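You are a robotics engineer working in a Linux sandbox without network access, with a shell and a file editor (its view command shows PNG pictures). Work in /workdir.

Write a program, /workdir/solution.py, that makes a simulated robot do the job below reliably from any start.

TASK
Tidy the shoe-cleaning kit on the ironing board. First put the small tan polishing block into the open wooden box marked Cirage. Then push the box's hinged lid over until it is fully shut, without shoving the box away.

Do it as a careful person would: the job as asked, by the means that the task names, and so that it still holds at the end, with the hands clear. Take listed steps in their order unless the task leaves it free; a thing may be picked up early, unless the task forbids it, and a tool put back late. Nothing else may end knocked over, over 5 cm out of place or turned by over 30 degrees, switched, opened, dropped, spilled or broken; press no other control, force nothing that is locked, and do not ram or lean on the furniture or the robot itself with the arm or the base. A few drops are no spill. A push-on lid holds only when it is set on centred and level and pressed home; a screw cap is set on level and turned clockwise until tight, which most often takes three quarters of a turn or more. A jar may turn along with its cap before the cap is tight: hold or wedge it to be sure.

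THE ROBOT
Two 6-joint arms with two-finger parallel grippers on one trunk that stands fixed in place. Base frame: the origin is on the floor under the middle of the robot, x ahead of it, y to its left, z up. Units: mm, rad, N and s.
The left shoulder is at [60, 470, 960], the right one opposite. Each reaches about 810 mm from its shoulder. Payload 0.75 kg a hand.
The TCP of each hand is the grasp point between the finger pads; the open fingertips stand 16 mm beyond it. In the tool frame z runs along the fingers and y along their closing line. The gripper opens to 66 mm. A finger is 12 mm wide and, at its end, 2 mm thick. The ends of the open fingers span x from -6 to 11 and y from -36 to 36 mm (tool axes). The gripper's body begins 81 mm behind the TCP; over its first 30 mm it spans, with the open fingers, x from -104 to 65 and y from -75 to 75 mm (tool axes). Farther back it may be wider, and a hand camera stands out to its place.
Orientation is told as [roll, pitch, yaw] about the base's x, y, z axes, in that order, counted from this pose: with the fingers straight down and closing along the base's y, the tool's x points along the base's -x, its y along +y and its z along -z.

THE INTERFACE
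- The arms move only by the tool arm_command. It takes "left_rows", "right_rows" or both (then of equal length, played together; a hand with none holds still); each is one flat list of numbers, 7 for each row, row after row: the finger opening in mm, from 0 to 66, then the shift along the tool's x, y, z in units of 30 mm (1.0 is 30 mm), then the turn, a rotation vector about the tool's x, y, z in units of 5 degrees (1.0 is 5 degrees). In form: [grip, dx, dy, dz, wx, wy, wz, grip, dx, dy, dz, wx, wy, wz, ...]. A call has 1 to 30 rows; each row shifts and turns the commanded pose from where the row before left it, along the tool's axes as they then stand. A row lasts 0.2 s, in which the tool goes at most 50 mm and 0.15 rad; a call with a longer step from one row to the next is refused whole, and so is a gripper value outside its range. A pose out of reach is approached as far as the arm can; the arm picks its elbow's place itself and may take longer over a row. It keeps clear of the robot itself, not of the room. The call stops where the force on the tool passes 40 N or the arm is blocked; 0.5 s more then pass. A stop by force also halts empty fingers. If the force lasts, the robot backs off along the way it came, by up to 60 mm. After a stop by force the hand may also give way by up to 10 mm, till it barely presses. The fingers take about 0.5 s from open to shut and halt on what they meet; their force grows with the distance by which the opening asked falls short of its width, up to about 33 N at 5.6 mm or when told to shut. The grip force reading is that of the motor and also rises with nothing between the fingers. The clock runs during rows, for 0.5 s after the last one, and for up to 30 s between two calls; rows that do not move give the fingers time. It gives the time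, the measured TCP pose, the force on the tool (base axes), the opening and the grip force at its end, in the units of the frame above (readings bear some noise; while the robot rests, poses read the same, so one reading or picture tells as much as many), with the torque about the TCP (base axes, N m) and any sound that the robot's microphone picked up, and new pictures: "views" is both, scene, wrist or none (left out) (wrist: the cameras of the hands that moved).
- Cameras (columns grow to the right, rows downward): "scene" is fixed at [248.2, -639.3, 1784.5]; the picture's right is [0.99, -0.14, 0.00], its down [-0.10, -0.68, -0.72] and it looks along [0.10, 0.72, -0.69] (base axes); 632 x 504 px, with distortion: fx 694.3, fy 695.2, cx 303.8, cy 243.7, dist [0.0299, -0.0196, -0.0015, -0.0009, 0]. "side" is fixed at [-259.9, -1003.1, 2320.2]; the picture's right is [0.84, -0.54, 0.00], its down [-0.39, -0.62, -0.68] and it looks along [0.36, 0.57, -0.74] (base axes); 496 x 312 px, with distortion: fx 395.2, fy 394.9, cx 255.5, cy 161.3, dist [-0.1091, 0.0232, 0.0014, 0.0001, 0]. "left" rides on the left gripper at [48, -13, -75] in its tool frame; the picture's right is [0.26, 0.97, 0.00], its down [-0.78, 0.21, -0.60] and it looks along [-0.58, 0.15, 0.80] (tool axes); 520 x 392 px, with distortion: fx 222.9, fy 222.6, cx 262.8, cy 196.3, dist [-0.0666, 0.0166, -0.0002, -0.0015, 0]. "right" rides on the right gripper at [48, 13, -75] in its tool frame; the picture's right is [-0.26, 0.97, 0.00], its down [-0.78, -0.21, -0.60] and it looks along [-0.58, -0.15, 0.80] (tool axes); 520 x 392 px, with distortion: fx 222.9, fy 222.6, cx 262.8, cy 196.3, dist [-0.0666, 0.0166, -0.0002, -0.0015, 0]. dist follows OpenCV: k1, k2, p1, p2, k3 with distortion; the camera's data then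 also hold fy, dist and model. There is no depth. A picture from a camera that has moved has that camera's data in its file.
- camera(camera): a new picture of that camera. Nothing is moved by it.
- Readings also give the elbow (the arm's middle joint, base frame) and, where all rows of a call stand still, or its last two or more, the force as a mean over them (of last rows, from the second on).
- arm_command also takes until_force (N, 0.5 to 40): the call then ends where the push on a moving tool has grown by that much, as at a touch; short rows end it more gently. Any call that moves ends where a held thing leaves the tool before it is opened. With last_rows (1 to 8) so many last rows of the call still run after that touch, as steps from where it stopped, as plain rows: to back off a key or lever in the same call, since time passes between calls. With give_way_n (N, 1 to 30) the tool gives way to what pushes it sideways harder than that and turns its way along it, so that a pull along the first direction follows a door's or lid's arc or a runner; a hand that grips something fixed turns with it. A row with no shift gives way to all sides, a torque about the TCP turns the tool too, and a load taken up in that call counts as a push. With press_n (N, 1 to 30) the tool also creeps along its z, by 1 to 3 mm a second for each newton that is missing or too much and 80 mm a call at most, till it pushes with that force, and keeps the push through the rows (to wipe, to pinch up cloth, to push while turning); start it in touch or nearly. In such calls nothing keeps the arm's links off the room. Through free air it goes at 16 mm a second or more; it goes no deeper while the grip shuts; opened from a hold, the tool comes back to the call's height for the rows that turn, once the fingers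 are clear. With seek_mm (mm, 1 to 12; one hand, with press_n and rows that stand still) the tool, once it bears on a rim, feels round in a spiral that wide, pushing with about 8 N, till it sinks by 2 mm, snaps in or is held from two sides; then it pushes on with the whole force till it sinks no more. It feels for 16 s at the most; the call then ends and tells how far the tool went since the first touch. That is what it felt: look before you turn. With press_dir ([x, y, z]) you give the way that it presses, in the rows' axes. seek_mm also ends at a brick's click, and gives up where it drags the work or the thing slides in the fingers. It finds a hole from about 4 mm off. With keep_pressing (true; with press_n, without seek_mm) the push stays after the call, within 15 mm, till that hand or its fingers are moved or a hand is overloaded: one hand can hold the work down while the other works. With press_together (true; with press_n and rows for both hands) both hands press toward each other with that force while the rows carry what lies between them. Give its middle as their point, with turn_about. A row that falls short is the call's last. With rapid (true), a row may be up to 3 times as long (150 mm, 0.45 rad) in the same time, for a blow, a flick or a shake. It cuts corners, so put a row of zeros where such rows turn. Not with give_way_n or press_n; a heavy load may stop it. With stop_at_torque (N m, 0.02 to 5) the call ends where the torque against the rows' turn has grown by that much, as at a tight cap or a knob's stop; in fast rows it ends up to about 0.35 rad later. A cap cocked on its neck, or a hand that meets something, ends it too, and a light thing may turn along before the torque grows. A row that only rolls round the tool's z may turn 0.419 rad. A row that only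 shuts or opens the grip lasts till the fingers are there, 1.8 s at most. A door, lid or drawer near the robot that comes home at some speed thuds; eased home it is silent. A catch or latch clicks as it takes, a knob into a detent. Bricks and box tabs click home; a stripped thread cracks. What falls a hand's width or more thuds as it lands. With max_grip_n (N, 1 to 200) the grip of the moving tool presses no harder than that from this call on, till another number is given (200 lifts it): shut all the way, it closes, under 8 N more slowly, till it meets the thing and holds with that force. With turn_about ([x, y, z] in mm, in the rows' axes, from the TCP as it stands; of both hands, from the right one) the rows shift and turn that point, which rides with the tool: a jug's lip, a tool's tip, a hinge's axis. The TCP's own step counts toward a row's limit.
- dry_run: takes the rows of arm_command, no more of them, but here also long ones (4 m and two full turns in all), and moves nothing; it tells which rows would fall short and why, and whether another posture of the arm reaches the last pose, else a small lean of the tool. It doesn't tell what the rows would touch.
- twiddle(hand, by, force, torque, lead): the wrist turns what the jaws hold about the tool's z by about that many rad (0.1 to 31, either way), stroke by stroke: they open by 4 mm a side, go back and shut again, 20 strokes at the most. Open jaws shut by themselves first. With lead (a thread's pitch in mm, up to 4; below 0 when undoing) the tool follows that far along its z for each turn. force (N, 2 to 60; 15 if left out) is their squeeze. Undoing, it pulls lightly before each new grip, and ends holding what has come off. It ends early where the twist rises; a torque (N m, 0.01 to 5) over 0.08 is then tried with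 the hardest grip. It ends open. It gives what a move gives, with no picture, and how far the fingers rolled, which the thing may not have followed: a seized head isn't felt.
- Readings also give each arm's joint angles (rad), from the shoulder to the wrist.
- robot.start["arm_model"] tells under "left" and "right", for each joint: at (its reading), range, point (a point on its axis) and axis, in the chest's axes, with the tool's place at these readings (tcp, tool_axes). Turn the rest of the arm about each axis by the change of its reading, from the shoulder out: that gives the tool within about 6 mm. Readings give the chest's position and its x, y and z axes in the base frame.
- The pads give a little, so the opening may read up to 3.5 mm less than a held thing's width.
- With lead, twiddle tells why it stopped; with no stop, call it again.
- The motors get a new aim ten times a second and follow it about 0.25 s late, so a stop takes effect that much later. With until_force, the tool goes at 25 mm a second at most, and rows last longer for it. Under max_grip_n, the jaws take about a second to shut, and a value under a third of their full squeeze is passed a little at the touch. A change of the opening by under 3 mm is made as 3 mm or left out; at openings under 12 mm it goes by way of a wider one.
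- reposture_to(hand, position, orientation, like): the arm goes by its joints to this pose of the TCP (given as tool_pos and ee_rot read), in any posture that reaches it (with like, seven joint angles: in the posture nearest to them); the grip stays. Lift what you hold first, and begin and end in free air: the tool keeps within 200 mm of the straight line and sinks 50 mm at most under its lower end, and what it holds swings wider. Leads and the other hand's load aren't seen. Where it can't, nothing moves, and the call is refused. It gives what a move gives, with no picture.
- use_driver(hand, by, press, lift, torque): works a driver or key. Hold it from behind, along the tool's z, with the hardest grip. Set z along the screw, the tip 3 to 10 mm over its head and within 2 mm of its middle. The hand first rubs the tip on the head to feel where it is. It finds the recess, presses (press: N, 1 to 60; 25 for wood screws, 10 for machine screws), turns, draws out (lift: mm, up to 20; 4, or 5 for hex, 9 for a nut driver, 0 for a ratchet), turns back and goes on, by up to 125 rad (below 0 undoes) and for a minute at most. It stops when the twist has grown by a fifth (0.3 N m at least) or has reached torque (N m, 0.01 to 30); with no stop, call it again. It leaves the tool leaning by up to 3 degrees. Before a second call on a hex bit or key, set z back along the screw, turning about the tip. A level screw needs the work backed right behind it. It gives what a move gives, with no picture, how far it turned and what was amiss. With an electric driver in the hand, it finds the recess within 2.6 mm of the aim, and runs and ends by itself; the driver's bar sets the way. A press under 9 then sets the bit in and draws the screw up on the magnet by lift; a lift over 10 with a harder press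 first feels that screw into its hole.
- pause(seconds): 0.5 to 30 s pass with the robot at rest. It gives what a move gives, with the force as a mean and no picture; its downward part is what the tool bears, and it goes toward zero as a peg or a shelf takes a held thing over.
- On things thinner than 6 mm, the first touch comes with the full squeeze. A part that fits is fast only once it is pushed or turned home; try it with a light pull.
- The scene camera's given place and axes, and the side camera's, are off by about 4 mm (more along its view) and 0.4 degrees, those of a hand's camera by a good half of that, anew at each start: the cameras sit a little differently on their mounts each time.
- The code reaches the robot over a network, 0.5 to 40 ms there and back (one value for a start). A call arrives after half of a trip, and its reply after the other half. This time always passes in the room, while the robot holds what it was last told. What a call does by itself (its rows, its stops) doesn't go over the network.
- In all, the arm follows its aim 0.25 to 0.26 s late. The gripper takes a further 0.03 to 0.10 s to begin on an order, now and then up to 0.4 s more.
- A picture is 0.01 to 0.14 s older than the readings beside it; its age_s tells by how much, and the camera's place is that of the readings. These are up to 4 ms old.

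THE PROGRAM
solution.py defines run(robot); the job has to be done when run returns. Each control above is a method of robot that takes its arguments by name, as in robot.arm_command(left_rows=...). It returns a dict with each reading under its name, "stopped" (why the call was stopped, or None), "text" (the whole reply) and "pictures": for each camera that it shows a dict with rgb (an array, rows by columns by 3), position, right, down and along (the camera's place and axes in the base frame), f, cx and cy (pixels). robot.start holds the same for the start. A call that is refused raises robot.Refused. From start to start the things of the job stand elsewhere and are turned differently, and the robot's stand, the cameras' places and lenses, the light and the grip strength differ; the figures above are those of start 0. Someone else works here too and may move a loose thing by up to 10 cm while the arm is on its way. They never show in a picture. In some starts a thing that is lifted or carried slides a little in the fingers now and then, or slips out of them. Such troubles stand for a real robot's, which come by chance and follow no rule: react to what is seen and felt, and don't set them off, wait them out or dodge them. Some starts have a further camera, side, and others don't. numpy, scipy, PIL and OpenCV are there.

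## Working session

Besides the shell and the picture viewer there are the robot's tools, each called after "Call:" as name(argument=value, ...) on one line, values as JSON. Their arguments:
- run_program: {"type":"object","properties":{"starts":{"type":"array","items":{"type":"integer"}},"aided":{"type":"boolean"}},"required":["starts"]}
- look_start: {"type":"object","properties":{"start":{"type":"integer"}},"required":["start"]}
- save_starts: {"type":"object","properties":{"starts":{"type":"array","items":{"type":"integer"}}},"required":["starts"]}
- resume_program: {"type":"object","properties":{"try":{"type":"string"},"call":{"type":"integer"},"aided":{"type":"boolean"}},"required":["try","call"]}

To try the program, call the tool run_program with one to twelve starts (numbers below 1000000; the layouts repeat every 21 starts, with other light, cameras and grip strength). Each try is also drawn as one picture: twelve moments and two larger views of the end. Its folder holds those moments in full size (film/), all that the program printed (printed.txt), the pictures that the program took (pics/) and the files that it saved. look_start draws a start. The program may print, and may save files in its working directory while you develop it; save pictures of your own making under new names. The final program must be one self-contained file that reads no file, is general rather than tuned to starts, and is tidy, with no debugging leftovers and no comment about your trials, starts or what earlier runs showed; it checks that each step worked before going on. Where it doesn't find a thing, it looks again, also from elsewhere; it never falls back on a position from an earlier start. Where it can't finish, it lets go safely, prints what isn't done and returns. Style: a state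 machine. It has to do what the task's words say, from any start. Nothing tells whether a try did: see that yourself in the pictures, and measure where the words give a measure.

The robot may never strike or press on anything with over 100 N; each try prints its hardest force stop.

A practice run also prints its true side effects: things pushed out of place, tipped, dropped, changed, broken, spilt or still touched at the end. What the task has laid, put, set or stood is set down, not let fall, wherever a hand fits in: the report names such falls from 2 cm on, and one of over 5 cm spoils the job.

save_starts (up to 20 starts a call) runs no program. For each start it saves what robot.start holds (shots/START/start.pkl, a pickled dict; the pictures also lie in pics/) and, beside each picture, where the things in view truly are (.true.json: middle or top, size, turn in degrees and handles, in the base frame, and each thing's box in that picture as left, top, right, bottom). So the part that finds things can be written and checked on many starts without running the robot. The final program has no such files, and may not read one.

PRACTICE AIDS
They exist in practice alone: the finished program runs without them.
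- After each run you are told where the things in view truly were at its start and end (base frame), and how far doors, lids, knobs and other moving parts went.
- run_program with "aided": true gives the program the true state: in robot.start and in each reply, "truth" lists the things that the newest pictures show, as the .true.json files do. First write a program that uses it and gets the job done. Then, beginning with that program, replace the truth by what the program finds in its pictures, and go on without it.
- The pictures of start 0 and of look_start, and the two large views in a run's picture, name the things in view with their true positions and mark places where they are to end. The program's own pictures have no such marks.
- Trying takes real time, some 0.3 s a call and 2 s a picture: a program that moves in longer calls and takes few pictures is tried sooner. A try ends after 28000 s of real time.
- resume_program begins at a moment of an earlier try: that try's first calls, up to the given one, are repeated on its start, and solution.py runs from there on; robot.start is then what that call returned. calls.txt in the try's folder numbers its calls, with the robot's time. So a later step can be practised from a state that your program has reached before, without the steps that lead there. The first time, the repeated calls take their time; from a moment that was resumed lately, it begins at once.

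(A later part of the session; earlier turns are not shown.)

```bash
cd /workdir/dev; cat src/e_plan.py src/f_poses.py
```

```text
# ---------------------------------------------------------------------------- paths

JOINT_SWEEP = np.array([450.0, 450, 380, 130, 200, 90])     # mm that the hand travels per radian
DOWN = np.diag([-1.0, 1, -1])                               # the tool's axes with the fingers straight down
UNREACHED = 1e4
STRAINED_ELBOW = 0.9        # with the elbow straighter than this, the joints' friction reads as a large force

Obstacle = namedtuple("Obstacle", "cuboid margin")
Fence = namedtuple("Fence", "cuboid margin")                # an obstacle for the held block alone


def travel(q):
    """The length of each step of a path (or of many paths), in mm."""
    return np.linalg.norm(np.diff(q, axis=-2) * JOINT_SWEEP, axis=-1)


def resampled(path, count):
    done = np.r_[0, np.cumsum(travel(path) + 1e-9)]
    return np.array([np.interp(np.linspace(0, done[-1], count), done, joint) for joint in path.T]).T


def pinch(gap):
    """The cost of a gap, given in margins: it grows steeply as the gap closes."""
    return np.exp(1 - np.maximum(gap, 0)) * (1 - np.minimum(gap, 0))


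def crowding_of(gaps):
    """The cost of each row of gaps, with a high price on the least one once it is under half a margin."""
    return pinch(gaps).sum(axis=1) + 100 * np.maximum(0.5 - gaps.min(axis=1), 0)


class Space:
    """One arm, with its hand in a given state, among obstacles."""

    def __init__(self, model, obstacles, opening, held=None):
        self.model, self.obstacles = model, obstacles
        self.links, self.rest, self.radii = model.body(opening, held)
        self.spared = np.zeros((len(obstacles), 1, len(self.radii)))
        self.spared[[isinstance(one, Fence) for one in obstacles], :, :-len(BLOCK_SPHERES)] = 1000

    def centres(self, q):
        moves = self.model.links(q)
        centres = np.empty((len(moves), len(self.rest), 3))
        for link in set(self.links):
            centres[:, self.links == link] = apply(moves[:, link], self.rest[self.links == link])
        return centres

    def gaps(self, centres):
        """Each sphere's gap to each obstacle, in that obstacle's margins."""
        return self.spared + [(cuboid.distances(centres) - self.radii) / margin for cuboid, margin in self.obstacles]

    def clearance(self, q):
        """For each posture, the least gap in mm."""
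        centres = self.centres(q)
        return np.min([cuboid.distances(centres) - self.radii for cuboid, _ in self.obstacles], axis=(0, 2))

    def crowding(self, q):
        gaps = (self.gaps(self.centres(part)) for part in np.array_split(q, 1 + len(q) // 300))
        return np.concatenate([crowding_of(np.moveaxis(gap, 1, 0).reshape(gap.shape[1], -1)) for gap in gaps])

    def rate(self, poses):
        """Postures for tool poses, and their costs: crowding, nearness to the joints' limits, and strain."""
        q, excess = self.model.solve(poses.reshape(-1, 4, 4))
        cost = UNREACHED * (1 + excess)
        low, high = self.model.bounds()
        reached = excess == 0
        if reached.any():
            slack = np.minimum(q - low, high - q)[reached]
            cost[reached] = np.minimum(self.crowding(q[reached]), UNREACHED / 2) + 3 * np.exp(-slack / 0.1).sum(axis=1)
            cost[reached] += 60 * np.maximum(STRAINED_ELBOW - q[reached, 2], 0) ** 2
        return q.reshape(poses.shape[:-2] + (6,)), cost.reshape(poses.shape[:-2])

    def _allowance(self, ends):
        """For each obstacle and sphere, how much of the margin the path's ends themselves already use up."""
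        return np.maximum(1 - self.gaps(self.centres(ends)).min(axis=1, keepdims=True), 0)

    def _slacks(self, q, allowance):
        """Each posture's least gap, in margins."""
        return np.concatenate([(self.gaps(self.centres(part)) + allowance).min(axis=(0, 2))
                               for part in np.array_split(q, 1 + len(q) // 300)])

    def slack(self, path, allowance):
        return self._slacks(resampled(path, 3 + int(travel(path).sum() / 5)), allowance).min()

    def _path_cost(self, path, allowance):
        """Length weighted by crowding, with a term that keeps the path even and smooth, and its gradient."""
        centres = self.centres(path)
        gaps = self.gaps(centres)
        intrusions = np.maximum(1.1 - gaps - allowance, 0)
        crowding, push = 1 + (pinch(gaps) + 40 * intrusions ** 2).sum(axis=(0, 2)), np.zeros_like(centres)
        for (cuboid, margin), gap, intrusion in zip(self.obstacles, gaps, intrusions):
            if gap.min() < 8:
                push -= cuboid.ways_out(centres) * (np.exp(1 - np.maximum(gap, 0)) + 80 * intrusion)[..., None] / margin
        axes, points = self.model.hinges(self.model.links(path))
        carried = np.float64(self.links >= np.arange(6)[:, None])
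        torques = np.sum(axes * (carried @ np.cross(centres, push) - np.cross(points, carried @ push)), axis=-1)

        steps = np.diff(path, axis=0) * JOINT_SWEEP
        lengths, bends = np.sqrt(np.sum(steps ** 2, axis=1) + 0.01), np.diff(steps, axis=0)
        means, stiffness = (crowding[1:] + crowding[:-1]) / 2, 0.05 * len(path)
        by_step = steps * (means / lengths)[:, None] - 2 * stiffness * np.diff(np.pad(bends, ((1, 1), (0, 0))), axis=0)
        gradient = (torques * np.convolve(lengths, (0.5, 0.5))[:, None]
                    - np.diff(np.pad(by_step, ((1, 1), (0, 0))), axis=0) * JOINT_SWEEP)
        return means @ lengths + stiffness * np.sum(bends ** 2), gradient

    def _bent(self, path, allowance, most):
        """The cheapest path that stays within so many mm of this one."""
        path = resampled(path, int(np.clip(travel(path).sum() / 14, 5, 50)))

        def cost(inner):
            path[1:-1] = inner.reshape(-1, 6) / JOINT_SWEEP
            value, gradient = self._path_cost(path, allowance)
            return value, (gradient[1:-1] / JOINT_SWEEP).ravel()

        low, high = self.model.bounds()
        low, high = np.clip(low, path - most / JOINT_SWEEP, path), np.clip(high, path, path + most / JOINT_SWEEP)
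        start, low, high = ((q[1:-1] * JOINT_SWEEP).ravel() for q in (path, low, high))
        cost(minimize(cost, start, jac=True, method="L-BFGS-B", bounds=list(zip(low, high)),
                      options={"maxiter": 50, "ftol": 1e-4}).x)
        return path

    def route(self, start, goal, rng, hint, least_slack):
        """A path that keeps the margins, or at least this share of them, else None. The hint is tried first."""
        ends = np.array([start, goal])
        allowance, best, best_slack = self._allowance(ends), None, least_slack
        for path in self._guesses(ends, allowance, rng, hint):
            slack = self.slack(path, allowance)
            for most in (8, 20, 30, 30, 30):
                bent = self._bent(path, allowance, most)
                bent_slack = self.slack(bent, allowance)
                if bent_slack < min(slack, 0.9):
                    break
                path, slack = bent, bent_slack
            if slack > 0.9:
                return path
            if slack > best_slack:
                best, best_slack = path, slack
        return best

    def _guesses(self, ends, allowance, rng, hint):
        if hint is not None:
            yield hint + np.linspace(ends[0] - hint[0], ends[1] - hint[-1], len(hint))
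        if travel(ends)[0] < 150 or self.slack(ends, allowance) > 1:
            yield ends
        for least_slack in (0.95, 0.65):
            path = self._explore(ends, allowance, least_slack, rng)
            if path is not None:
                yield self._shortened(path, allowance, least_slack)

    def _explore(self, ends, allowance, least_slack, rng, rays=40):
        """Grows a tree of clear, straight steps from each end; gives the path where they meet, or None."""
        trees, parents = [ends[:1], ends[1:]], [[0], [0]]
        for turn_of in np.arange(160) % 2:
            tree, other = trees[turn_of], trees[1 - turn_of]
            finder = cKDTree(tree * JOINT_SWEEP)
            meeting = np.argsort(finder.query(other * JOINT_SWEEP)[0] * rng.uniform(1, 2, len(other)))[:rays // 4]
            strays = rng.normal(0, rng.uniform(20, 160, (rays, 1)), (rays, 6)) / JOINT_SWEEP
            wandering = tree[rng.integers(len(tree), size=rays)] + strays
            aims = np.vstack([other[meeting], np.clip(wandering, *self.model.bounds())])
            lengths, sources = finder.query(aims * JOINT_SWEEP)
            tips, done, going = tree[sources], np.zeros(len(aims)), np.arange(len(aims))
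            while len(going):
                reaches = done[going] + np.arange(5, 21, 5)[:, None]
                shares = np.minimum(reaches / (lengths[going] + 1e-6), 1)[..., None]
                q = tree[sources[going]] * (1 - shares) + aims[going] * shares
                clear = np.all(self._slacks(q.reshape(-1, 6), allowance).reshape(4, -1) > least_slack, axis=0)
                going = going[clear]
                tips[going], done[going] = q[-1, clear], done[going] + 20
                going = going[done[going] < lengths[going]]
            for ray in np.flatnonzero(done[:len(meeting)] >= lengths[:len(meeting)]):
                halves = [branch(tree, parents[turn_of], sources[ray]),
                          branch(other, parents[1 - turn_of], meeting[ray])]
                return np.vstack([halves[turn_of][::-1], halves[1 - turn_of]])
            trees[turn_of] = np.vstack([tree, tips[done > 0]])
            parents[turn_of] += list(sources[done > 0])
        return None

    def _shortened(self, path, allowance, least_slack):
        path = np.vstack([np.linspace(*step, 2, endpoint=False) for step in zip(path, path[1:])] + [path[-1]])
        kept = [0]
        while kept[-1] < len(path) - 1:
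            kept.append(next((end for end in range(len(path) - 1, kept[-1] + 1, -2)
                              if self.slack(path[[kept[-1], end]], allowance) > least_slack), kept[-1] + 1))
        return path[kept]


def branch(tree, parents, node):
    """The postures from a node back to the tree's root."""
    nodes = [node]
    while nodes[-1]:
        nodes.append(parents[nodes[-1]])
    return tree[nodes]


def evolve(cost, low, high, rng, near=None, size=70, rounds=60):
    """The cheapest sample that differential evolution finds between the bounds, and its cost.

    With near, it searches only around that sample.
    """
    low, high = np.array(low, float), np.array(high, float)
    samples = rng.uniform(low, high, (20 * size, len(low)))
    if near is not None:
        samples, rounds = np.vstack([near, near + 0.05 * (samples[:size] - near)]), rounds // 4
    costs = cost(samples)
    samples, costs = samples[np.argsort(costs)[:size]], np.sort(costs)[:size]
    for _ in range(rounds):
        leaders = samples[rng.choice(np.argsort(costs)[:size // 5], size)]
        steps = leaders - samples + samples[rng.permutation(size)] - samples[rng.permutation(size)]
        steps *= rng.uniform(0.4, 0.9, (size, 1)) * (rng.random(steps.shape) < 0.85)
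        trials = np.clip(samples + steps, (samples + low) / 2, (samples + high) / 2)
        trial_costs = cost(trials)
        better = trial_costs < costs
        samples[better], costs[better] = trials[better], trial_costs[better]
    return samples[costs.argmin()], costs.min()


# ---------------------------------------------------------------------------- key poses

BOX_MARGIN, BLOCK_MARGIN, BOARD_MARGIN, FURNITURE_MARGIN = 5.0, 3.0, 4.0, 14.0
GRASP_DEPTH = 23.0      # how far the fingertips reach below the block's top
MOST_FALL = 46.0        # from this height at most the block is let go, where the hand does not get any lower
SIGHT = unit([-0.3, 0, 0.95])       # tool axes: the middle of the hand camera's clear view
QUARTER_TURNS = np.round(Rotation.create_group("O").as_matrix())


class Scene:
    """Where the things are, as far as is known.

    room and box are places (x, y, yaw), lid is an angle, block is its pose while it lies and held its pose in the
    hand while it is carried. What is not known is None. idle is the space that the resting arm takes.
    lifted tells that the block has been gripped at some time, stowed that it has been seen in the box.
    """

    def __init__(self):
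        self.room = self.box = self.block = self.held = self.idle = None
        self.lid, self.lifted, self.stowed = LID_OPEN, False, False

    def block_is_lost(self):
        return self.block is None and self.held is None and not self.stowed

    def is_shut_too_soon(self):
        """Whether the lid seems to be down though it has not been pushed; it may then as well be open still."""
        return self.lid < LID_FALLS and not self.stowed

    def furniture(self, wary=1.0):
        room = standing(self.room)
        found = [Obstacle(part.at(room), FURNITURE_MARGIN * wary ** 0.3) for part in FURNITURE]
        found += [Obstacle(part.at(room), BOARD_MARGIN * wary) for part in (BOARD, IRON_REST)]
        return found + [Obstacle(part, FURNITURE_MARGIN) for part in (ROBOT_TABLE, self.idle) if part is not None]

    def fence_sets(self):
        """Fences, the strictest set first, that keep a held block low and over the board."""
        *sides, above = (Fence(part.at(standing(self.room)), 10.0) for part in OFF_THE_BOARD + [HIGH_OVER_BOARD])
        return [] if self.held is None else [sides + [above], sides]

    def box_parts(self, wary=1.0, hollow=False, lid=True):
        if self.box is None:
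            return [Obstacle(ANYWHERE_ON_BOARD.at(standing(self.room)), BOX_MARGIN)]
        parts = BOX_WALLS if hollow else [BOX_BODY]
        if lid:
            angles = [self.lid, LID_OPEN] if self.is_shut_too_soon() else [self.lid]
            parts = parts + [part.at(lid_frame(angle)) for angle in angles for part in (LID, LID_TAB)]
        return [Obstacle(part.at(standing(self.box)), BOX_MARGIN * wary) for part in parts]

    def loose_things(self, wary=1.0, hollow=False, block=True):
        found = self.box_parts(wary, hollow)
        if block and self.block is not None:
            found.append(Obstacle(Cuboid(self.block, BLOCK_HALF), BLOCK_MARGIN * wary))
        return found

    def obstacles(self, wary=1.0, hollow=False, block=True):
        return self.furniture(wary) + self.loose_things(wary, hollow, block)


def leaning(samples):
    """Rotations for rows of (yaw, lean about x, lean about y)."""
    return turn(samples[:, 1:2] * X + samples[:, 2:3] * Y) @ turn(samples[:, :1] * Z)


def squared(rotations):
    """The nearest rotations by whole quarter turns."""
    return QUARTER_TURNS[np.argmax(np.einsum("...ij,kij->...k", rotations, QUARTER_TURNS), axis=-1)]


def height_of(rotations):
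    """How far the block's middle lies over its lowest point."""
    return np.abs(rotations[..., 2, :]) @ BLOCK_HALF


def sweep(q, other):
    return np.linalg.norm((q - other) * JOINT_SWEEP, axis=-1)


def choose_view(space, targets, screens, near, tried, rng):
    """A posture, close to near, in which the hand camera sees the targets from a new side.

    screens are the (body, pose) pairs that may hide targets; tried are the places it has looked from.
    """
    camera, middle = space.model.camera, targets.mean(axis=0)

    def rate(samples):
        rotations = leaning(samples) @ DOWN
        eyes = middle + samples[:, 4:6] @ (X, Y) - samples[:, 3:4] * (rotations @ SIGHT)
        poses = frame(rotations, eyes - rotations @ camera)
        q, cost = space.rate(poses)
        x, y, z = np.moveaxis(apply(inverse(poses), targets) - camera, -1, 0)
        outside = np.maximum(np.abs(np.arctan2(-x, z) - 0.3) - 0.22, 0) + np.maximum(np.abs(np.arctan2(y, z)) - 0.5, 0)
        unseen = hidden(np.tile(targets, (len(eyes), 1)), np.repeat(eyes, len(targets), axis=0), screens)
        cost += 60 * np.mean(outside + unseen.reshape(outside.shape), axis=1) + sweep(q, near) / 100
        cost += ((samples[:, 3] - 250) / 60) ** 2
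        return q, cost + sum(30 * np.exp(-np.sum((eyes - eye) ** 2, axis=1) / 120 ** 2) for eye in tried)

    sample, _ = evolve(lambda samples: rate(samples)[1], (-np.pi, -1.1, -1.1, 180, -90, -90),
                       (np.pi, 1.1, 1.1, 480, 90, 90), rng, rounds=30)
    return rate(sample[None])[0][0]


def grips(block):
    """The ways to take the block from above: the tool's axes in the block's frame, and the free length."""
    axis = np.abs(block[2, :3]).argmax()
    up = np.eye(3)[axis] * np.sign(block[2, axis])
    for closing in (Y, Z):
        if not closing @ up:
            for side in (-1, 1):
                axes = np.array([np.cross(side * closing, -up), side * closing, -up]).T
                yield axes, np.abs(axes[:, 0]) @ BLOCK_HALF


def held_poses(axes, samples):
    """The block's poses in the hand for rows of (shift along the block, pitch of the hand)."""
    top = np.abs(axes[:, 2]) @ BLOCK_HALF
    tips = samples[:, :1] * axes[:, 0] + (GRASP_DEPTH - top - 6 * np.abs(np.sin(samples[:, 1:2]))) * axes[:, 2]
    return inverse(frame(axes @ turn(samples[:, 1:2] * Y), tips) @ shifted(z=-FINGER_TIP))


class Placing:
    """Rates ways to lay the block into the box, with the fingers closing along the box's length.

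    A sample is (x, y, yaw, lean x, lean y) of the block in the box's frame, the gap under it,
    and the shift and lean (x, y, lean x, lean y) of the hand where it enters over the rim.
    """

    LOW = np.array([-45, -25, -0.6, -0.6, -0.6, 1, -35, -30, -0.8, -0.8])
    HIGH = np.array([45, 25, 0.6, 0.6, 0.6, 25, 35, 30, 0.8, 0.8])
    FACINGS = (np.pi / 2, -np.pi / 2)
    STAGES = np.array([0, 0.3, 0.55, 0.8, 1])[:, None, None]

    def __init__(self, model, scene, facing):
        self.model, self.box, self.facing = model, standing(scene.box), facing
        self.space = Space(model, scene.obstacles(hollow=True, block=False), GRIP_RELEASE)
        self.around = scene.box_parts(hollow=True)

    def poses(self, samples, held):
        """The tool's poses at the box's floor and over its rim, and how far the block's middle falls."""
        posture = DOWN @ squared(held[..., :3, :3])
        lying = leaning(samples[:, 2:5] + self.facing * X) @ posture
        fall = height_of(lying) + samples[:, 5] - height_of(posture)
        low = frame(lying, np.c_[samples[:, :2], BOX_WALL + height_of(lying) + samples[:, 5]])
        over = turn(samples[:, 8:9] * X + samples[:, 9:10] * Y) @ lying
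        high = frame(over, np.c_[samples[:, :2] + samples[:, 6:8], BOX_HEIGHT + 18 + height_of(over)])
        return self.box @ low @ inverse(held), self.box @ high @ inverse(held), fall

    def rate(self, samples, held):
        """Postures at the box's floor and over its rim, and the costs."""
        low, high, fall = self.poses(samples, held)
        (q_low, cost_low), (q_high, cost_high) = self.space.rate(low), self.space.rate(high)
        cost = cost_low + 0.4 * cost_high + (fall / 7) ** 2
        cost += 4 * np.maximum(fall - 14, 0) + 40 * np.maximum(fall - MOST_FALL + 8, 0)
        good = np.flatnonzero(cost < 1000)
        cost[cost >= 1000] += 1000
        if len(good):
            q = (q_low[good] + self.STAGES * (q_high - q_low)[good]).reshape(-1, 6)
            blocks = self.model.tool(q) @ np.tile(np.broadcast_to(held, low.shape)[good], (len(self.STAGES), 1, 1))
            centres = apply(blocks, BLOCK_SPHERES[:, :3])
            crowding = crowding_of(np.hstack([(cuboid.distances(centres) - BLOCK_SPHERES[:, 3]) / margin
                                              for cuboid, margin in self.around]))
            crowding[len(good):-len(good)] += self.space.crowding(q[len(good):-len(good)])
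            cost[good] += 0.4 * np.minimum(crowding.reshape(-1, len(good)).sum(axis=0), 1000)
            cost[good] += sweep(q_high, q_low)[good] / 100
        return q_low, q_high, cost


Grasp = namedtuple("Grasp", "held tightness cost")
Laying = namedtuple("Laying", "facing sample low high fall cost")
Stroke = namedtuple("Stroke", "sample path cost")


def cheapest(choices):
    return min(choices, key=lambda choice: choice.cost)


def persist(search, good_enough):
    """Repeats a search, which may get caught in a poor choice, while its result is within reach but dear."""
    best = search()
    for _ in range(3):
        if good_enough < best.cost < 1000:
            best = cheapest([best, search()])
    return best


def choose_grasp(model, scene, rng):
    """The block's pose in the hand that serves best both to take it and to lay it into the box."""
    space, options = Space(model, scene.obstacles(block=False), GRIP_OPEN), list(grips(scene.block))

    def choose(placing):
        def rate(samples):
            helds = np.array([held_poses(axes, samples[:, :2] * (length, 1)) for axes, length in options])
            q, costs = space.rate(scene.block @ inverse(helds))
            _, q_high, cost = placing.rate(samples[:, 2:], helds[0])
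            costs = costs + sweep(q, q_high) / 150
            return (helds[costs.argmin(axis=0), np.arange(len(samples))],
                    costs.min(axis=0) + cost + 8 * samples[:, 0] ** 2 + 3 * samples[:, 1] ** 2)

        sample, cost = evolve(lambda samples: rate(samples)[1], np.r_[-0.45, -0.6, Placing.LOW],
                              np.r_[0.45, 0.6, Placing.HIGH], rng)
        held = rate(sample[None])[0][0]
        return Grasp(held, space.rate(scene.block @ inverse(held))[1], cost)

    return persist(lambda: cheapest(choose(Placing(model, scene, facing)) for facing in Placing.FACINGS), 24)


def choose_laying(model, scene, rng, like=None):
    """How to lay the block, as it is held, into the box; with like, close to that earlier choice."""
    def choose(facing, near=None):
        placing = Placing(model, scene, facing)
        sample, cost = evolve(lambda samples: placing.rate(samples, scene.held)[2],
                              Placing.LOW, Placing.HIGH, rng, near)
        low, high, _ = placing.rate(sample[None], scene.held)
        return Laying(facing, sample, low[0], high[0], placing.poses(sample[None], scene.held)[2][0], cost)

    if like:
        return choose(like.facing, like.sample)
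    return persist(lambda: cheapest(choose(facing) for facing in Placing.FACINGS), 18)


def choose_setting_down(model, scene, near, rng):
    """A posture that sets the held block down on a free part of the board close to near, and its cost."""
    space, room = Space(model, scene.obstacles(), GRIP_OPEN, scene.held), standing(scene.room)
    posture = DOWN @ squared(scene.held[:3, :3])

    def rate(samples):
        blocks = room @ frame(turn(samples[:, 2:] * Z) @ posture, samples * (X + Y) + (height_of(posture) + 2) * Z)
        q, cost = space.rate(blocks @ inverse(scene.held))
        return q, cost + np.linalg.norm(blocks[:, :3, 3] - near, axis=1) / 10

    (x, y, _), (far_x, far_y, _) = WELL_ON_BOARD.corners()[[0, -1]]
    sample, cost = evolve(lambda samples: rate(samples)[1], (x, y, -np.pi), (far_x, far_y, np.pi), rng)
    return rate(sample[None])[0][0], cost


class Dragging:
    """Rates ways to drag the block, with the shut fingertips pressed on its top, to where the hand can grip it.

    A sample is the hand's (yaw, lean x, lean y), and the stroke's length and direction.
    """

    LOW, HIGH = (-np.pi, -0.95, -0.95, 30, -4), (np.pi, 0.95, 0.95, 160, 4)
    SHARES, HEIGHTS = np.array([(0, 25), (0, -20), (0.33, -20), (0.67, -20), (1, -20), (1, 30)]).T[..., None, None]
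    TRAIL = 8.0         # the fingertips press this far behind the block's middle, so that it does not tip
    GOOD_ENOUGH = 30

    def __init__(self, model, scene):
        self.block, self.box = scene.block, BOX_BODY.at(standing(scene.box))
        self.board = WELL_ON_BOARD.at(standing(scene.room))
        self.shut, self.open = (Space(model, scene.obstacles(block=False), grip) for grip in (GRIP_SHUT, GRIP_OPEN))
        self.helds = np.array([held_poses(axes, grid([0], (-0.25, 0.25))) for axes, _ in grips(scene.block)])

    def rate(self, samples):
        """Postures (stages x samples) and costs."""
        ways = turn(samples[:, 4:] * Z) @ X
        shifts = self.SHARES * samples[:, 3:4] * ways
        tips = self.block[:3, 3] + (height_of(self.block[:3, :3]) + self.HEIGHTS) * Z + shifts - self.TRAIL * ways
        q, cost = self.shut.rate(frame(leaning(samples) @ DOWN, tips) @ shifted(z=-FINGER_TIP))
        cost = cost.max(axis=0) + sweep(q[1:], q[:-1]).sum(axis=0) / 30
        cost += 300 * np.maximum(np.linalg.norm(samples[:, 1:3], axis=1) - 0.8, 0) ** 2

        blocks = frame(origin=shifts[1:-1]) @ self.block
        gaps = self.box.distances(apply(blocks, BLOCK_SPHERES[:, :3])).min(axis=-1) - BLOCK_SPHERES[0, 3]
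        cost += 10 * np.maximum(np.minimum(gaps[0] + 4, 15) - gaps[1:].min(axis=0), 0)
        cost += 10 * np.maximum(self.board.distances(blocks[-1, :, :3, 3]), 0)
        gripping = self.open.rate(blocks[-1] @ inverse(self.helds)[:, :, None])[1]
        return q, cost + np.minimum(gripping.mean(axis=1).min(axis=0), UNREACHED)


class Pushing:
    """Rates ways to push the lid over with one finger of the open hand on its outer face.

    A sample is the fingertip's place on the lid (along the hinge, from the hinge), the hand's (yaw, lean x, lean y)
    at the first touch, the share of the lid's turn that the hand follows, and by its sign the finger.
    """

    LOW, HIGH = (-78, 65, -np.pi, -1.6, -1.6, -0.3, -1), (78, 108, np.pi, 1.6, 1.6, 1, 1)
    RUN_UP, DRAW_BACK, GOOD_ENOUGH = 16.0, 45.0, 14

    def __init__(self, model, scene):
        self.box = standing(scene.box)
        self.space = Space(model, scene.furniture(wary=2) + scene.box_parts(wary=2, lid=False), GRIP_OPEN)
        self.fingers = hand_spheres(GRIP_OPEN, model.camera[1])[:FINGER_SPHERES]
        end = LID_FALLS - rad(17) if scene.lid > LID_FALLS else 0
        self.angles = np.r_[scene.lid, np.linspace(scene.lid, end, 5), end]

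    def poses(self, samples, pushers):
        """The tool's poses (stages x samples), and how far the tip stands off the lid where a flank pushes it."""
        lids = self.box @ lid_frame(self.angles)[:, None]
        turned = turn(np.multiply.outer(self.angles[0] - self.angles, samples[:, 5:6]) * self.box[:3, 0])
        rotations = np.swapaxes(lids[..., :3, :3], -1, -2) @ turned @ leaning(samples[:, 2:5]) @ DOWN
        local = frame(rotations, samples[:, :3] * (1, -1, 0)) @ frame(origin=-self.fingers[pushers.argmax(axis=1), :3])
        centres, radii = apply(local, self.fingers[:, :3]), self.fingers[:, 3]
        over = pushers & np.all(LID.beyond(centres)[1][..., :2] < radii[:, None], axis=-1)
        standoff = np.max(np.where(over, radii - centres[..., 2], 0), axis=-1)
        local[..., 2, 3] += LID_THICK + standoff
        local[0, :, 2, 3] += self.RUN_UP
        local[-1] = local[-1] @ shifted(z=-self.DRAW_BACK)
        return lids @ local, standoff

    def rate(self, samples):
        """Postures (stages x samples) and costs."""
        pushers = np.outer(samples[:, 6], self.fingers[:, 1]) >= 0
        poses, standoff = self.poses(samples, pushers)
        q, cost = self.space.rate(poses)
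        cost = cost.max(axis=0) + cost.mean(axis=0) + sweep(q[1:], q[:-1]).sum(axis=0) / 100
        cost += (standoff.max(axis=0) / 10) ** 2 + 3 * (samples[:, 0] / 70) ** 4 + ((samples[:, 1] - 93) / 12) ** 2
        good = np.flatnonzero(cost < 1000)
        cost[cost >= 1000] += 1000
        for stage, angle in enumerate(self.angles if len(good) else []):
            centres = self.space.centres(q[stage, good])
            gaps = self._lid_gaps(centres, angle)
            if stage:
                gaps[:, :FINGER_SPHERES] += 99 * pushers[good]
            cost[good] += 0.3 * crowding_of(gaps)
            for fallen in (0.7, 0.4) if angle < LID_FALLS + rad(10) else ():
                gaps = self._lid_gaps(centres, angle * fallen)
                cost[good] += 0.1 * crowding_of(gaps[:, FINGER_SPHERES:]) + 0.3 * (gaps.min(axis=1) < 1)
        return q, cost

    def _lid_gaps(self, centres, angle):
        lid = self.box @ lid_frame(angle)
        return (np.minimum(LID.at(lid).distances(centres), LID_TAB.at(lid).distances(centres)) - self.space.radii) / 6


def choose_stroke(strokes, near, rng, like=None):
    """The best stroke of a Dragging or a Pushing that starts close to the posture near; with like, that one anew."""
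    def rate(samples):
        q, costs = strokes.rate(samples)
        return q, costs + sweep(q[0], near) / 200

    def choose():
        sample = like.sample if like else evolve(lambda samples: rate(samples)[1], strokes.LOW, strokes.HIGH, rng)[0]
        q, costs = rate(sample[None])
        return Stroke(sample, q[:, 0], costs[0])

    return choose() if like else persist(choose, strokes.GOOD_ENOUGH)
```

```bash
cd /workdir/dev; cat src/i_job.py; cat rep.py; cat ed.py; cat harness.py
```

```text
# ---------------------------------------------------------------------------- the job

LID_SHUT = rad(3.5)
EASY, FEASIBLE = 35, 150            # costs of a choice: no need to seek a better one; the most that is carried out
HARDEST_GRASP = 400                 # a grasp may cost more, as its cost counts in the block's fall in the box
TIGHT = 40                          # the cost of a hand's place from which on the block is rather dragged clear
CLEAR, FAINT = 0.7, 0.5             # how the block has to show in the box: if it may be elsewhere, and if not
MOST_VISITS = 14                    # of any one state
RIM = grid((-BOX_HALF_X, BOX_HALF_X), (-BOX_HALF_Y, BOX_HALF_Y), [BOX_HEIGHT + 10])
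FLOOR = grid((-60, 0, 60), (-40, -25, 25, 40), [38])
PATCH = grid((-50, 50), (-50, 50), [35])


class Job:
    """The state machine: each state is a method that returns the next one, or raises Upset."""

    def __init__(self, robot):
        self.robot, self.rng = robot, np.random.default_rng(0)
        self.arms = [Arm(robot, side) for side in ("left", "right")]
        self.watch = Watch(robot, self.arms)
        self.scene = self.watch.scene
        self.arm = self.grasp = self.laying = self.stroke = None
        self.last_seen = None       # where the block was when it was last in sight or in the hand
        self.taken_from = None      # where it lay when it was gripped
        self.viewpoints = []        # from where the present search has looked
        self.stops = 0              # how often the lowering of the block has been stopped
        self.laid = False           # whether the hand has let go of the block in the box
        self.clarity = 0.0          # how clearly the block has shown in the box since it was last gripped

    def run(self):
        state, visits = self.find_things, Counter()
        while state:
            visits[state] += 1
            if visits[state] > MOST_VISITS * (3 if state in (self.take_stock, self.decide) else 1):
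                state = self.give_up
            try:
                state = state()
            except (Upset, self.robot.Refused) as upset:
                print(f"{state.__name__}: {upset}")
                state = self.take_stock

    # ---- states: finding out what is to be done

    def find_things(self):
        self.watch.first_look()
        return self.decide

    def take_stock(self):
        scene, arm = self.scene, self.arm
        if scene.held is not None and not self.holds_block():
            scene.held = None
        if arm:
            self.watch.look(arm, doubt_lid=scene.stowed or scene.is_shut_too_soon())
        if scene.block_is_lost() and (self.viewpoints or not self.laid):
            self.watch.seek_block()
        return self.back_off if arm and scene.held is None and arm.grip != GRIP_OPEN else self.decide

    def back_off(self):
        """Takes the empty hand clear of everything before it opens."""
        self.view(self.last_seen + PATCH - 16 * Z)
        self.arm.set_grip(GRIP_OPEN)
        return self.take_stock

    def decide(self):
        scene = self.scene
        if not self.watch.sees_box or scene.block_is_lost() or scene.is_shut_too_soon():
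            return self.look_around
        self.viewpoints = []
        if scene.stowed:
            return self.plan_push if scene.lid > LID_SHUT else self.check_lid
        if scene.held is None:
            return self.plan_grasp
        return self.resume_lowering if self.laying and self.holds_block_in_box() else self.carry_block

    def look_around(self):
        """Looks from a new side: where the block was last, into the box, then along the board."""
        scene, places, inside = self.scene, [], None
        if self.watch.sees_box and self.last_seen is not None:
            inside = apply(standing(scene.box), FLOOR) if scene.lifted else None
            around = self.last_seen * (X + Y) + BOARD_TOP * Z + PATCH
            places = [inside, inside, around] if self.over_box(self.last_seen) else [around, inside, around]
        places += [apply(standing(scene.room) @ shifted(y=y), 2 * PATCH) for y in (-130, -330, -130, -330, -530)]
        places = [place for place in places if place is not None]
        if len(self.viewpoints) >= len(places):
            return self.end_search
        targets = places[len(self.viewpoints)]
        self.use(self.arm or min(self.arms, key=lambda arm: np.linalg.norm(arm.model.shoulder - targets[0])))
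        self.view(targets, remember=True)
        if targets is inside:
            self.clarity = max(self.clarity, self.watch.clarity_in_box())
            scene.stowed = self.clarity > (FAINT if self.laid else CLEAR)
        return self.take_stock

    def end_search(self):
        """A block that is nowhere else to be seen need not show as clearly in the box."""
        if self.watch.sees_box and self.scene.block_is_lost() and self.clarity > FAINT:
            self.scene.stowed = True
            return self.decide
        return self.give_up

    def survey(self):
        """A first close look, which tells where this hand truly is."""
        scene = self.scene
        targets = apply(standing(scene.box), RIM)
        if scene.block is None:
            self.view(targets, wary=6)
        else:
            self.view(np.vstack([targets, scene.block[:3, 3] + 0.6 * PATCH]), self.grasp_posture(60), wary=6)
        self.watch.check_room()
        self.arm.surveyed = True
        return self.decide

    # ---- states: the block

    def plan_grasp(self):
        self.grasp, arm = self.best_choice(lambda arm, scene: choose_grasp(arm.model, scene, self.rng))
        if self.arm and self.grasp.tightness > TIGHT:
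            return self.plan_drag
        if self.arm and self.grasp.cost > HARDEST_GRASP:
            raise Upset("there is no room for the hand in the box")
        return self.go_on_with(arm, self.reach_block)

    def plan_drag(self):
        self.stroke, arm = self.best_stroke(Dragging)
        if self.stroke.cost > FEASIBLE:
            self.scene.block = None
            raise Upset("there is no room for the hand at the block")
        return self.go_on_with(arm, self.drag_block)

    def drag_block(self):
        """Drags the block out of a tight place; then it is sought anew."""
        self.arm.set_grip(GRIP_SHUT)
        self.travel(lambda: self.stroke_now(Dragging).path[0], wary=2, tolerance=4)
        self.scene.block = None
        self.make_stroke()
        self.last_seen = self.arm.pose()[:3, 3] - 60 * Z
        return self.take_stock

    def reach_block(self):
        self.travel(lambda: self.grasp_posture(48), wary=3, tolerance=8)
        return self.take_block

    def take_block(self):
        scene, arm = self.scene, self.arm
        self.travel(lambda: self.grasp_posture(0), tolerance=4)
        self.taken_from = self.last_seen = scene.block[:3, 3]
        self.laying, self.stops, self.laid, self.clarity = None, 0, False, 0.0
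        scene.held, scene.block, scene.lifted = centred(inverse(arm.pose()) @ scene.block), None, True
        arm.set_grip(GRIP_SHUT)
        if not self.holds_block():
            arm.set_grip(GRIP_OPEN)
            raise Upset("the fingers missed the block")
        self.rise(30)
        return self.carry_block

    def carry_block(self):
        if self.block_is_sliding_out():
            return self.put_back
        self.laying = choose_laying(self.arm.model, self.scene, self.rng)
        if self.laying_is_too_dear():
            return self.put_back
        self.travel(lambda: self.laying_now().high, wary=2, tolerance=6)
        return self.lower_block

    def lower_block(self):
        self.travel(lambda: self.laying_now().low, stride=40, tolerance=4.5)
        return self.release_block

    def resume_lowering(self):
        """Goes on after a stop within the box; each further stop lets the block go from a little higher."""
        self.stops += 1
        if self.fall() < min(max(self.laying.fall, 10) + 5 * self.stops, MOST_FALL):
            return self.release_block
        self.laying = choose_laying(self.arm.model, self.scene, self.rng, self.laying)
        return self.carry_block if self.laying_is_too_dear() else self.lower_block

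    def release_block(self):
        self.scene.held, self.laid = None, True
        self.arm.set_grip(GRIP_RELEASE)
        self.travel(lambda: self.laying.high, tolerance=10)
        self.arm.set_grip(GRIP_OPEN)
        return self.look_around

    def put_back(self):
        """Sets the block down on the board, to take it anew."""
        self.set_down()
        return self.take_stock

    # ---- states: the lid

    def plan_push(self):
        self.stroke, arm = self.best_stroke(Pushing)
        if self.stroke.cost > FEASIBLE:
            raise Upset("there is no room for the hand at the lid")
        return self.go_on_with(arm, self.push_lid)

    def push_lid(self):
        self.travel(lambda: self.stroke_now(Pushing).path[0], wary=2, tolerance=5)
        self.make_stroke()
        return self.take_stock

    def check_lid(self):
        """Takes the hand clear, to a place from where it sees the whole lid."""
        self.view(apply(standing(self.scene.box), RIM))
        self.watch.look(self.arm, doubt_lid=True)
        return self.finish if self.watch.sees_box and self.scene.lid <= LID_SHUT else self.decide

    # ---- states: the end

    def finish(self):
        print("The block is in the box and the lid is shut.")

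    def give_up(self):
        for last_step in (self.set_down, self.park):
            for _ in range(3):
                try:
                    last_step()
                    break
                except (Upset, self.robot.Refused) as upset:
                    print(f"give_up: {upset}")
        print("Not done:", *([] if self.scene.stowed else ["putting the block into the box, and"]), "shutting the lid.")

    # ---- choices

    def best_choice(self, choose):
        """Chooses for the arm at work, and for the other one too unless that was easy; gives a choice and its arm."""
        scene, choices = copy.copy(self.scene), []
        for arm in sorted(self.arms, key=lambda arm: arm is not self.arm):
            if np.linalg.norm(scene.box[:2] - arm.model.shoulder[:2]) < 800:
                scene.idle = self.space_of_other(arm)
                choices.append((choose(arm, scene), arm))
                if arm is self.arm and choices[-1][0].cost < EASY:
                    break
        if not choices:
            raise Upset("the box is out of reach")
        return min(choices, key=lambda pair: pair[0].cost + 15 * (pair[1] is not self.arm))

    def best_stroke(self, kind):
        return self.best_choice(lambda arm, scene: choose_stroke(kind(arm.model, scene), arm.posture(), self.rng))

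    def go_on_with(self, arm, state):
        self.use(arm)
        return state if arm.surveyed else self.survey

    def space_of_other(self, arm):
        """The box around the other arm's hand and forearm while it rests."""
        other, = (one.model for one in self.arms if one is not arm)
        centres, radii = np.split(other.spheres(other.rest, GRIP_OPEN), [3], axis=1)
        high = centres[:, 2] > other.rest_tool[2, 3] - 30
        return Cuboid.between((centres - radii)[high].min(axis=0), (centres + radii)[high].max(axis=0))

    def grasp_posture(self, short):
        return self.arm.model.solve((self.scene.block @ inverse(self.grasp.held) @ shifted(z=-short))[None])[0][0]

    def laying_now(self):
        if self.block_is_sliding_out():
            raise Upset("the block is sliding out of the fingers")
        self.laying = choose_laying(self.arm.model, self.scene, self.rng, self.laying)
        if self.laying_is_too_dear():
            raise Upset("the block no longer goes in this way")
        return self.laying

    def stroke_now(self, kind):
        self.stroke = choose_stroke(kind(self.arm.model, self.scene), self.arm.posture(), self.rng, self.stroke)
        if self.stroke.cost > FEASIBLE:
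            raise Upset("there is no longer room for this stroke")
        return self.stroke

    # ---- checks

    def holds_block(self):
        width = 2 * np.abs(squared(self.scene.held[:3, :3])[1]) @ BLOCK_HALF
        return width - 6 < self.arm.opening < width + 4

    def holds_block_in_box(self):
        block = self.arm.pose() @ self.scene.held
        return BOX_INSIDE.at(standing(self.scene.box)).distances(block[None, :3, 3])[0] < -10

    def fall(self):
        """How far the held block's middle would fall to the box's floor."""
        height = (self.arm.pose() @ self.scene.held)[2, 3] - BOARD_TOP - BOX_WALL
        return height - height_of(squared(self.scene.held[:3, :3]))

    def laying_is_too_dear(self):
        return self.laying.cost > max(FEASIBLE, self.grasp.cost + 70)

    def block_is_sliding_out(self):
        """Whether only the last centimetre of the fingers still holds it, while it is not yet over the box."""
        beyond = Cuboid(self.scene.held, BLOCK_HALF).distances((FINGER_TIP - 10) * Z[None])[0]
        return beyond > 0 and not self.over_box(self.last_seen)

    def over_box(self, point):
        return np.all(BOX_BODY.at(standing(self.scene.box)).beyond(point[None])[1][0, :2] < 0)

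    def look(self):
        """Looks, and tells if the block is lost or a thing has been moved."""
        scene, before = self.scene, copy.copy(self.scene)
        if scene.held is not None or scene.block is not None:
            self.last_seen = (scene.block if scene.held is None else self.arm.pose() @ scene.held)[:3, 3]
        if scene.held is not None and not self.holds_block():
            raise Upset("the block has left the fingers")
        saw_box = self.watch.sees_box
        self.watch.look(self.arm)
        if saw_box and not (self.watch.sees_box and moved_by(standing(scene.box), standing(before.box)) < 20):
            raise Upset("the box is not where it was")
        if before.block is not None and (scene.block is None or moved_by(scene.block, before.block) > 25):
            raise Upset("the block is not where it was")

    # ---- moves

    def use(self, arm):
        if self.arm is not arm:
            self.park()
        self.arm, self.scene.idle = arm, self.space_of_other(arm)

    def park(self):
        if self.arm:
            self.travel(lambda: self.arm.model.rest, wary=3, tolerance=30)

    def make_stroke(self):
        self.arm.follow(resampled(np.vstack([self.arm.posture(), self.stroke.path[1:]]), 100), 10, 10)

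    def rise(self, by):
        above = self.arm.model.solve((shifted(z=by) @ self.arm.pose())[None])[0][0]
        self.travel(lambda: above, tolerance=10)

    def set_down(self):
        scene, arm = self.scene, self.arm
        if scene.held is None:
            return
        goal, cost = choose_setting_down(arm.model, scene, self.taken_from, self.rng)
        if cost > FEASIBLE:
            raise Upset("there is no room to set the block down")
        self.travel(lambda: goal, tolerance=4)
        scene.held = None
        arm.set_grip(GRIP_OPEN)
        self.rise(45)

    def view(self, targets, near=None, wary=4, remember=False):
        scene, arm = self.scene, self.arm
        space = Space(arm.model, scene.obstacles(wary), GRIP_OPEN, scene.held)
        screens = [] if scene.box is None else box_parts(scene.box, scene.lid)
        near = arm.posture() if near is None else near
        goal = choose_view(space, targets, screens, near, self.viewpoints, self.rng)
        if remember:
            self.viewpoints.append(apply(arm.model.tool(goal), [arm.model.camera])[0])
        self.travel(lambda: goal, wary, tolerance=25)

    def route(self, obstacles, goal, hint):
        """A finely divided path, within the strictest fences that leave room for one."""
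        arm = self.arm
        for fences in self.scene.fence_sets() + [[]]:
            space = Space(arm.model, obstacles + fences, arm.opening, self.scene.held)
            path = space.route(arm.posture(), goal, self.rng, hint, 0.85 if fences else 0.55)
            if path is not None:
                return resampled(path, 4 + int(travel(path).sum() / 3))
        raise Upset("there is no clear way")

    def travel(self, goal_now, wary=1.0, stride=80, tolerance=5):
        """Goes leg by leg to goal_now(), which is asked anew after the look that follows each leg."""
        scene, arm, rest, arrivals = self.scene, self.arm, None, 0
        for _ in range(20):
            goal = goal_now()
            if arm.distance(goal) < tolerance * (1 + 0.5 * max(arrivals - 1, 0)):
                return
            solid = Space(arm.model, scene.box_parts(), arm.opening, scene.held)
            hollow = solid.clearance(np.array([arm.posture(), goal])).min() < 0
            space = Space(arm.model, scene.obstacles(wary, hollow), arm.opening, scene.held)
            path = self.route(space.obstacles, goal, rest)
            nearness = Space(arm.model, scene.loose_things(), arm.opening, scene.held).clearance(path[1:])
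            legs = np.cumsum(arm.steps(path)[0] / np.maximum(1.5 * nearness, stride))
            count = 1 + np.searchsorted(legs, legs[-1] / np.ceil(legs[-1] / 1.2) - 1e-6)
            paces = np.clip(0.8 * space.clearance(path[1:count + 1]), 8, 34 if scene.held is None else 24)
            arm.follow(path[:count + 1], paces, max(0.7 * tolerance, 0.2 * nearness[count - 1]))
            arrivals, rest = (arrivals + 1, None) if count == len(legs) else (arrivals, path[count:])
            self.look()
        raise Upset("the hand does not get there")


def centred(held):
    """The block's pose in the hand once the jaws have squared it up between them."""
    across = held[:3, :3] @ squared(held[:3, :3])[1]
    return frame(turn(np.cross(across, Y)) @ held[:3, :3], held[:3, 3] * (X + Z))


def run(robot):
    Job(robot).run()
# replay helpers: rebuild a Watch as it stood before/after a look of a logged try
FILES='abcdefghi'
exec(open('/workdir/dev/lib.py').read())
import glob
def log(run): return pickle.load(open((glob.glob(f'/workdir/runs/{run}/log.pkl') or glob.glob(f'/workdir/runs/{run}*/log.pkl'))[0],'rb'))
class Stub:
    def __init__(s,start): s.start=start; s.pics={}
    def camera(s,camera): return {'pictures':{camera:s.pics[camera]}}
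def watch_at(G,i,when='after'):
    L=G['looks'][i]; S=L[when]; r=Stub(G['start']); r.pics=L['pics']; arms=[Arm(r,s) for s in ('left','right')]; w=Watch(r,arms)
    for a in arms: a.reading,a.opening=S['arms'][a.side]
    for n,c in {**w.cameras,**{a.side:a.camera for a in arms}}.items():
        c.error,c.doubt,c.tint_counts=(np.array(x,float) for x in S['errors'][n])
    vars(w.scene).update(S['scene'])
    return w,w.arms.get(L['side']),L
def overlay(G,i,name=None,S=1,raw=False):
    w,arm,L=watch_at(G,i); name=name or arm.side; data=L['pics'][name]; pic=w._picture(name,data); sc=w.scene
    parts=box_parts(sc.box,sc.lid) if sc.box is not None else []
    blk=sc.block if sc.held is None else arm.pose()@sc.held
    if blk is not None: parts=parts+block_parts(blk)
    im=show(pic,data,pic.pose(),[] if raw else parts,S)
    cv2.putText(im,f'L{i}',(24,40),0,0.7,(255,255,255),2); return im
if __name__=='__main__':
    G=log(sys.argv[1]); idx=eval(sys.argv[2]); name=sys.argv[3] if len(sys.argv)>3 and sys.argv[3]!='-' else None
    montage([overlay(G,i,name) for i in idx],int(sys.argv[4]) if len(sys.argv)>4 else 3)
def sub(f,a,b,n=1):
    p='/workdir/dev/src/'+f if '/' not in f else f
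    s=open(p).read(); assert s.count(a)>=1,(f,a[:60]); assert n==0 or s.count(a)==n,(f,a[:60],s.count(a)); open(p,'w').write(s.replace(a,b))
def between(f,a,b,new):
    p='/workdir/dev/src/'+f if '/' not in f else f
    s=open(p).read(); i=s.index(a); j=s.index(b,i) if b else len(s); open(p,'w').write(s[:i]+new+s[j:])


# ======== development harness (not part of the final program)
import pickle, time as _time
np.set_printoptions(precision=1, suppress=True, linewidth=200)
_LOG = []; _S = dict(state='', truth={}, pics={}, t=0, F=None, calls=0, sounds=[])
import builtins
NO_SIDE = True
SHOVE = False
_OUT = []
def print(*a):
    text = ' '.join(str(x) for x in a); _OUT.append(text)
    if not text.startswith(('   L', '     go', 'STATE', 'grasp', 'laying', 'push ')): builtins.print(text[:110])
class _Spy:
    def __init__(s, robot):
        s.r = robot; s.start = robot.start; NO_SIDE and s.start['pictures'].pop('side', None); s.Refused = robot.Refused; s._note(robot.start)
    def _note(s, d):
        for t in d.get('truth') or []: _S['truth'][t['name']] = t
        _S['pics'].update(d.get('pictures') or {})
        if 't' in d: _S['t'] = d['t']
        _S['calls'] += 1
    def camera(s, **kw):
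        d = s.r.camera(**kw); s._note(d); return d
    def arm_command(s, **kw):
        d = s.r.arm_command(**kw); s._note(d); side = [k for k in kw if k.endswith('_rows')][0][:-5]
        _S['F'] = np.array(d[side + '_force'])
        _S.setdefault('moves', []).append((kw, {k: v for k, v in d.items() if k not in ('pictures', 'truth')}))
        if d.get('heard'): print('   !! call', _S['calls'] - 1, 'heard', d.get('heard'))
        return d
def _wrap(a, p=2 * np.pi): return (a + p / 2) % p - p / 2
def _report(w, arm, before):
    sc = w.scene; tr = _S['truth']; out = f"   L{len(_LOG)} c{_S['calls'] - 1} t{_S['t']:.0f}"
    f = lambda x: '/'.join(f'{s:.0f}:{l:.0f}' for s, l in zip(x.support, x.length))
    if _S.get('box_fit'): out += f' box[{f(_S["box_fit"])}] lid {np.degrees(sc.lid):.0f}'
    if _S.get('block_fit'): out += f' blk[{f(_S["block_fit"])}]'
    b, k, l = (tr.get(n) for n in ('shoe polish box', 'felt polishing block', 'shoe polish box lid'))
    if b and sc.box is not None:
        tb = np.array([b['centre'][0], b['centre'][1], rad(b['yaw'])])
        out += f" eB {np.r_[sc.box[:2] - tb[:2], np.degrees(_wrap(sc.box[2] - tb[2]))]}" + (f" tl {l['now']:.0f}" if l else '')
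        est = sc.block if sc.held is None else arm.pose() @ sc.held
        if k and est is not None:
            out += f" eK {apply(inverse(standing(sc.box)), [est[:3, 3]])[0] - apply(inverse(standing(tb)), [k['centre']])[0]} tilt {np.degrees(np.arccos(np.clip(est[2, 2], -1, 1))):.0f}/{k.get('tilt')}"
    if sc.held is not None: out += f" held {sc.held[:3, 3]} w {arm.opening}"
    if arm: out += f" d {moved_by(arm.pose(), arm.model.tool(arm.reading + before['errors'][arm.side][0])):.1f} F {np.linalg.norm(_S['F']) if _S['F'] is not None else 0:.0f}"
    print(out)
    _LOG.append(dict(before=before, after=_snap(w), side=arm and arm.side, pics=dict(_S['pics']), truth=dict(tr), call=_S['calls'] - 1, state=_S['state']))
    _S['pics'] = {}; _S['box_fit'] = _S['block_fit'] = None
def _snap(w):
    cams = {**w.cameras, **{s: a.camera for s, a in w.arms.items()}}
    return dict(scene={k: v for k, v in vars(w.scene).items() if k != 'idle'}, errors={n: (c.error.copy(), c.doubt.copy(), c.tint_counts.astype(np.float32)) for n, c in cams.items()},
                arms={s: (a.reading.copy(), a.opening) for s, a in w.arms.items()})
def _spy_on(name):
    inner = getattr(Watch, name)
    def outer(w, *a, **kw):
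        before = _snap(w); r = inner(w, *a, **kw); _report(w, a[0] if a else None, before); return r
    setattr(Watch, name, outer)
_spy_on('look'); _spy_on('first_look')
_seek = Watch.seek_block
def _spy_seek(w):
    _seek(w); b = None; sc = w.scene
    print('     go seek: stowed', sc.stowed, 'block', sc.block is not None and (sc.block[:3, 3], sc.block[2, :3]), b and (b.support, b.length))
Watch.seek_block = _spy_seek
_inside = Watch.clarity_in_box
def _spy_inside(w):
    c = _inside(w); print('     go inside %.2f' % c); return c
Watch.clarity_in_box = _spy_inside
_follow = Arm.follow
def _spy_follow(arm, path, *a, **kw):
    n = _S['calls']
    try: return _follow(arm, path, *a, **kw)
    finally: print(f"     go {arm.steps(path)[0].sum():.0f} mm, {_S['calls'] - n} calls, short {arm.distance(path[-1]):.1f}")
Arm.follow = _spy_follow
import functools
_Dragging, _plan_grasp = Dragging, Job.plan_grasp
class _Shove(Dragging):
    LOW, HIGH = (-np.pi, -0.95, -0.95, 55, -4), (np.pi, 0.95, 0.95, 130, 4)
    def __init__(s, model, scene):
        super().__init__(model, scene); rate = s.open.rate
        s.open.rate = lambda poses: (None, np.broadcast_to(100 - np.minimum(rate(poses)[1].min(axis=(0, 1)), 200) / 2, poses.shape[:-2]))
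def plan_grasp(job):
    global Dragging
    Dragging = _Dragging
    if SHOVE and job.arm and not _S.get('shoved'):
        _S['shoved'] = True; Dragging = _Shove
        job.stroke = choose_stroke(_Shove(job.arm.model, job.scene), job.arm.posture(), job.rng); print('shove', round(job.stroke.cost), job.stroke.sample)
        return job.drag_block
    return _plan_grasp(job)
Job.plan_grasp = plan_grasp
def _spy_state(name):
    inner = getattr(Job, name)
    @functools.wraps(inner)
    def outer(job):
        print('STATE', name); _S['state'] = name; _S['job'] = job
        try: return inner(job)
        finally:
            if name == 'plan_grasp' and job.grasp: print('grasp', job.arm.side, round(job.grasp.cost), 'tight', round(float(job.grasp.tightness)))
            if name in ('plan_push', 'plan_drag') and job.stroke: print('grasp', job.arm.side, round(job.stroke.cost), job.stroke.sample)
            if name == 'carry_block' and job.laying: print('laying', round(job.laying.cost), job.laying.sample)
    setattr(Job, name, outer)
for _n in 'find_things take_stock back_off decide look_around survey plan_grasp reach_block take_block carry_block lower_block resume_lowering release_block put_back end_search plan_drag drag_block plan_push push_lid check_lid finish give_up'.split(): _spy_state(_n)
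_teach = Fit.teach_cameras
def _spy_teach(f):
    _teach(f); _S['box_fit' if len(f.values) == 4 else 'block_fit'] = f
Fit.teach_cameras = _spy_teach
_run = run
def run(robot):
    t0 = _time.process_time()
    try: _run(_Spy(robot))
    finally:
        print('cpu %.0f s, sim %.0f s, looks %d' % (_time.process_time() - t0, _S['t'], len(_LOG)))
        open('dev.txt', 'w').write('\n'.join(_OUT) + '\n')
        pickle.dump(dict(start={k: v for k, v in robot.start.items()}, looks=_LOG, moves=_S.get('moves')), open('log.pkl', 'wb'))
```

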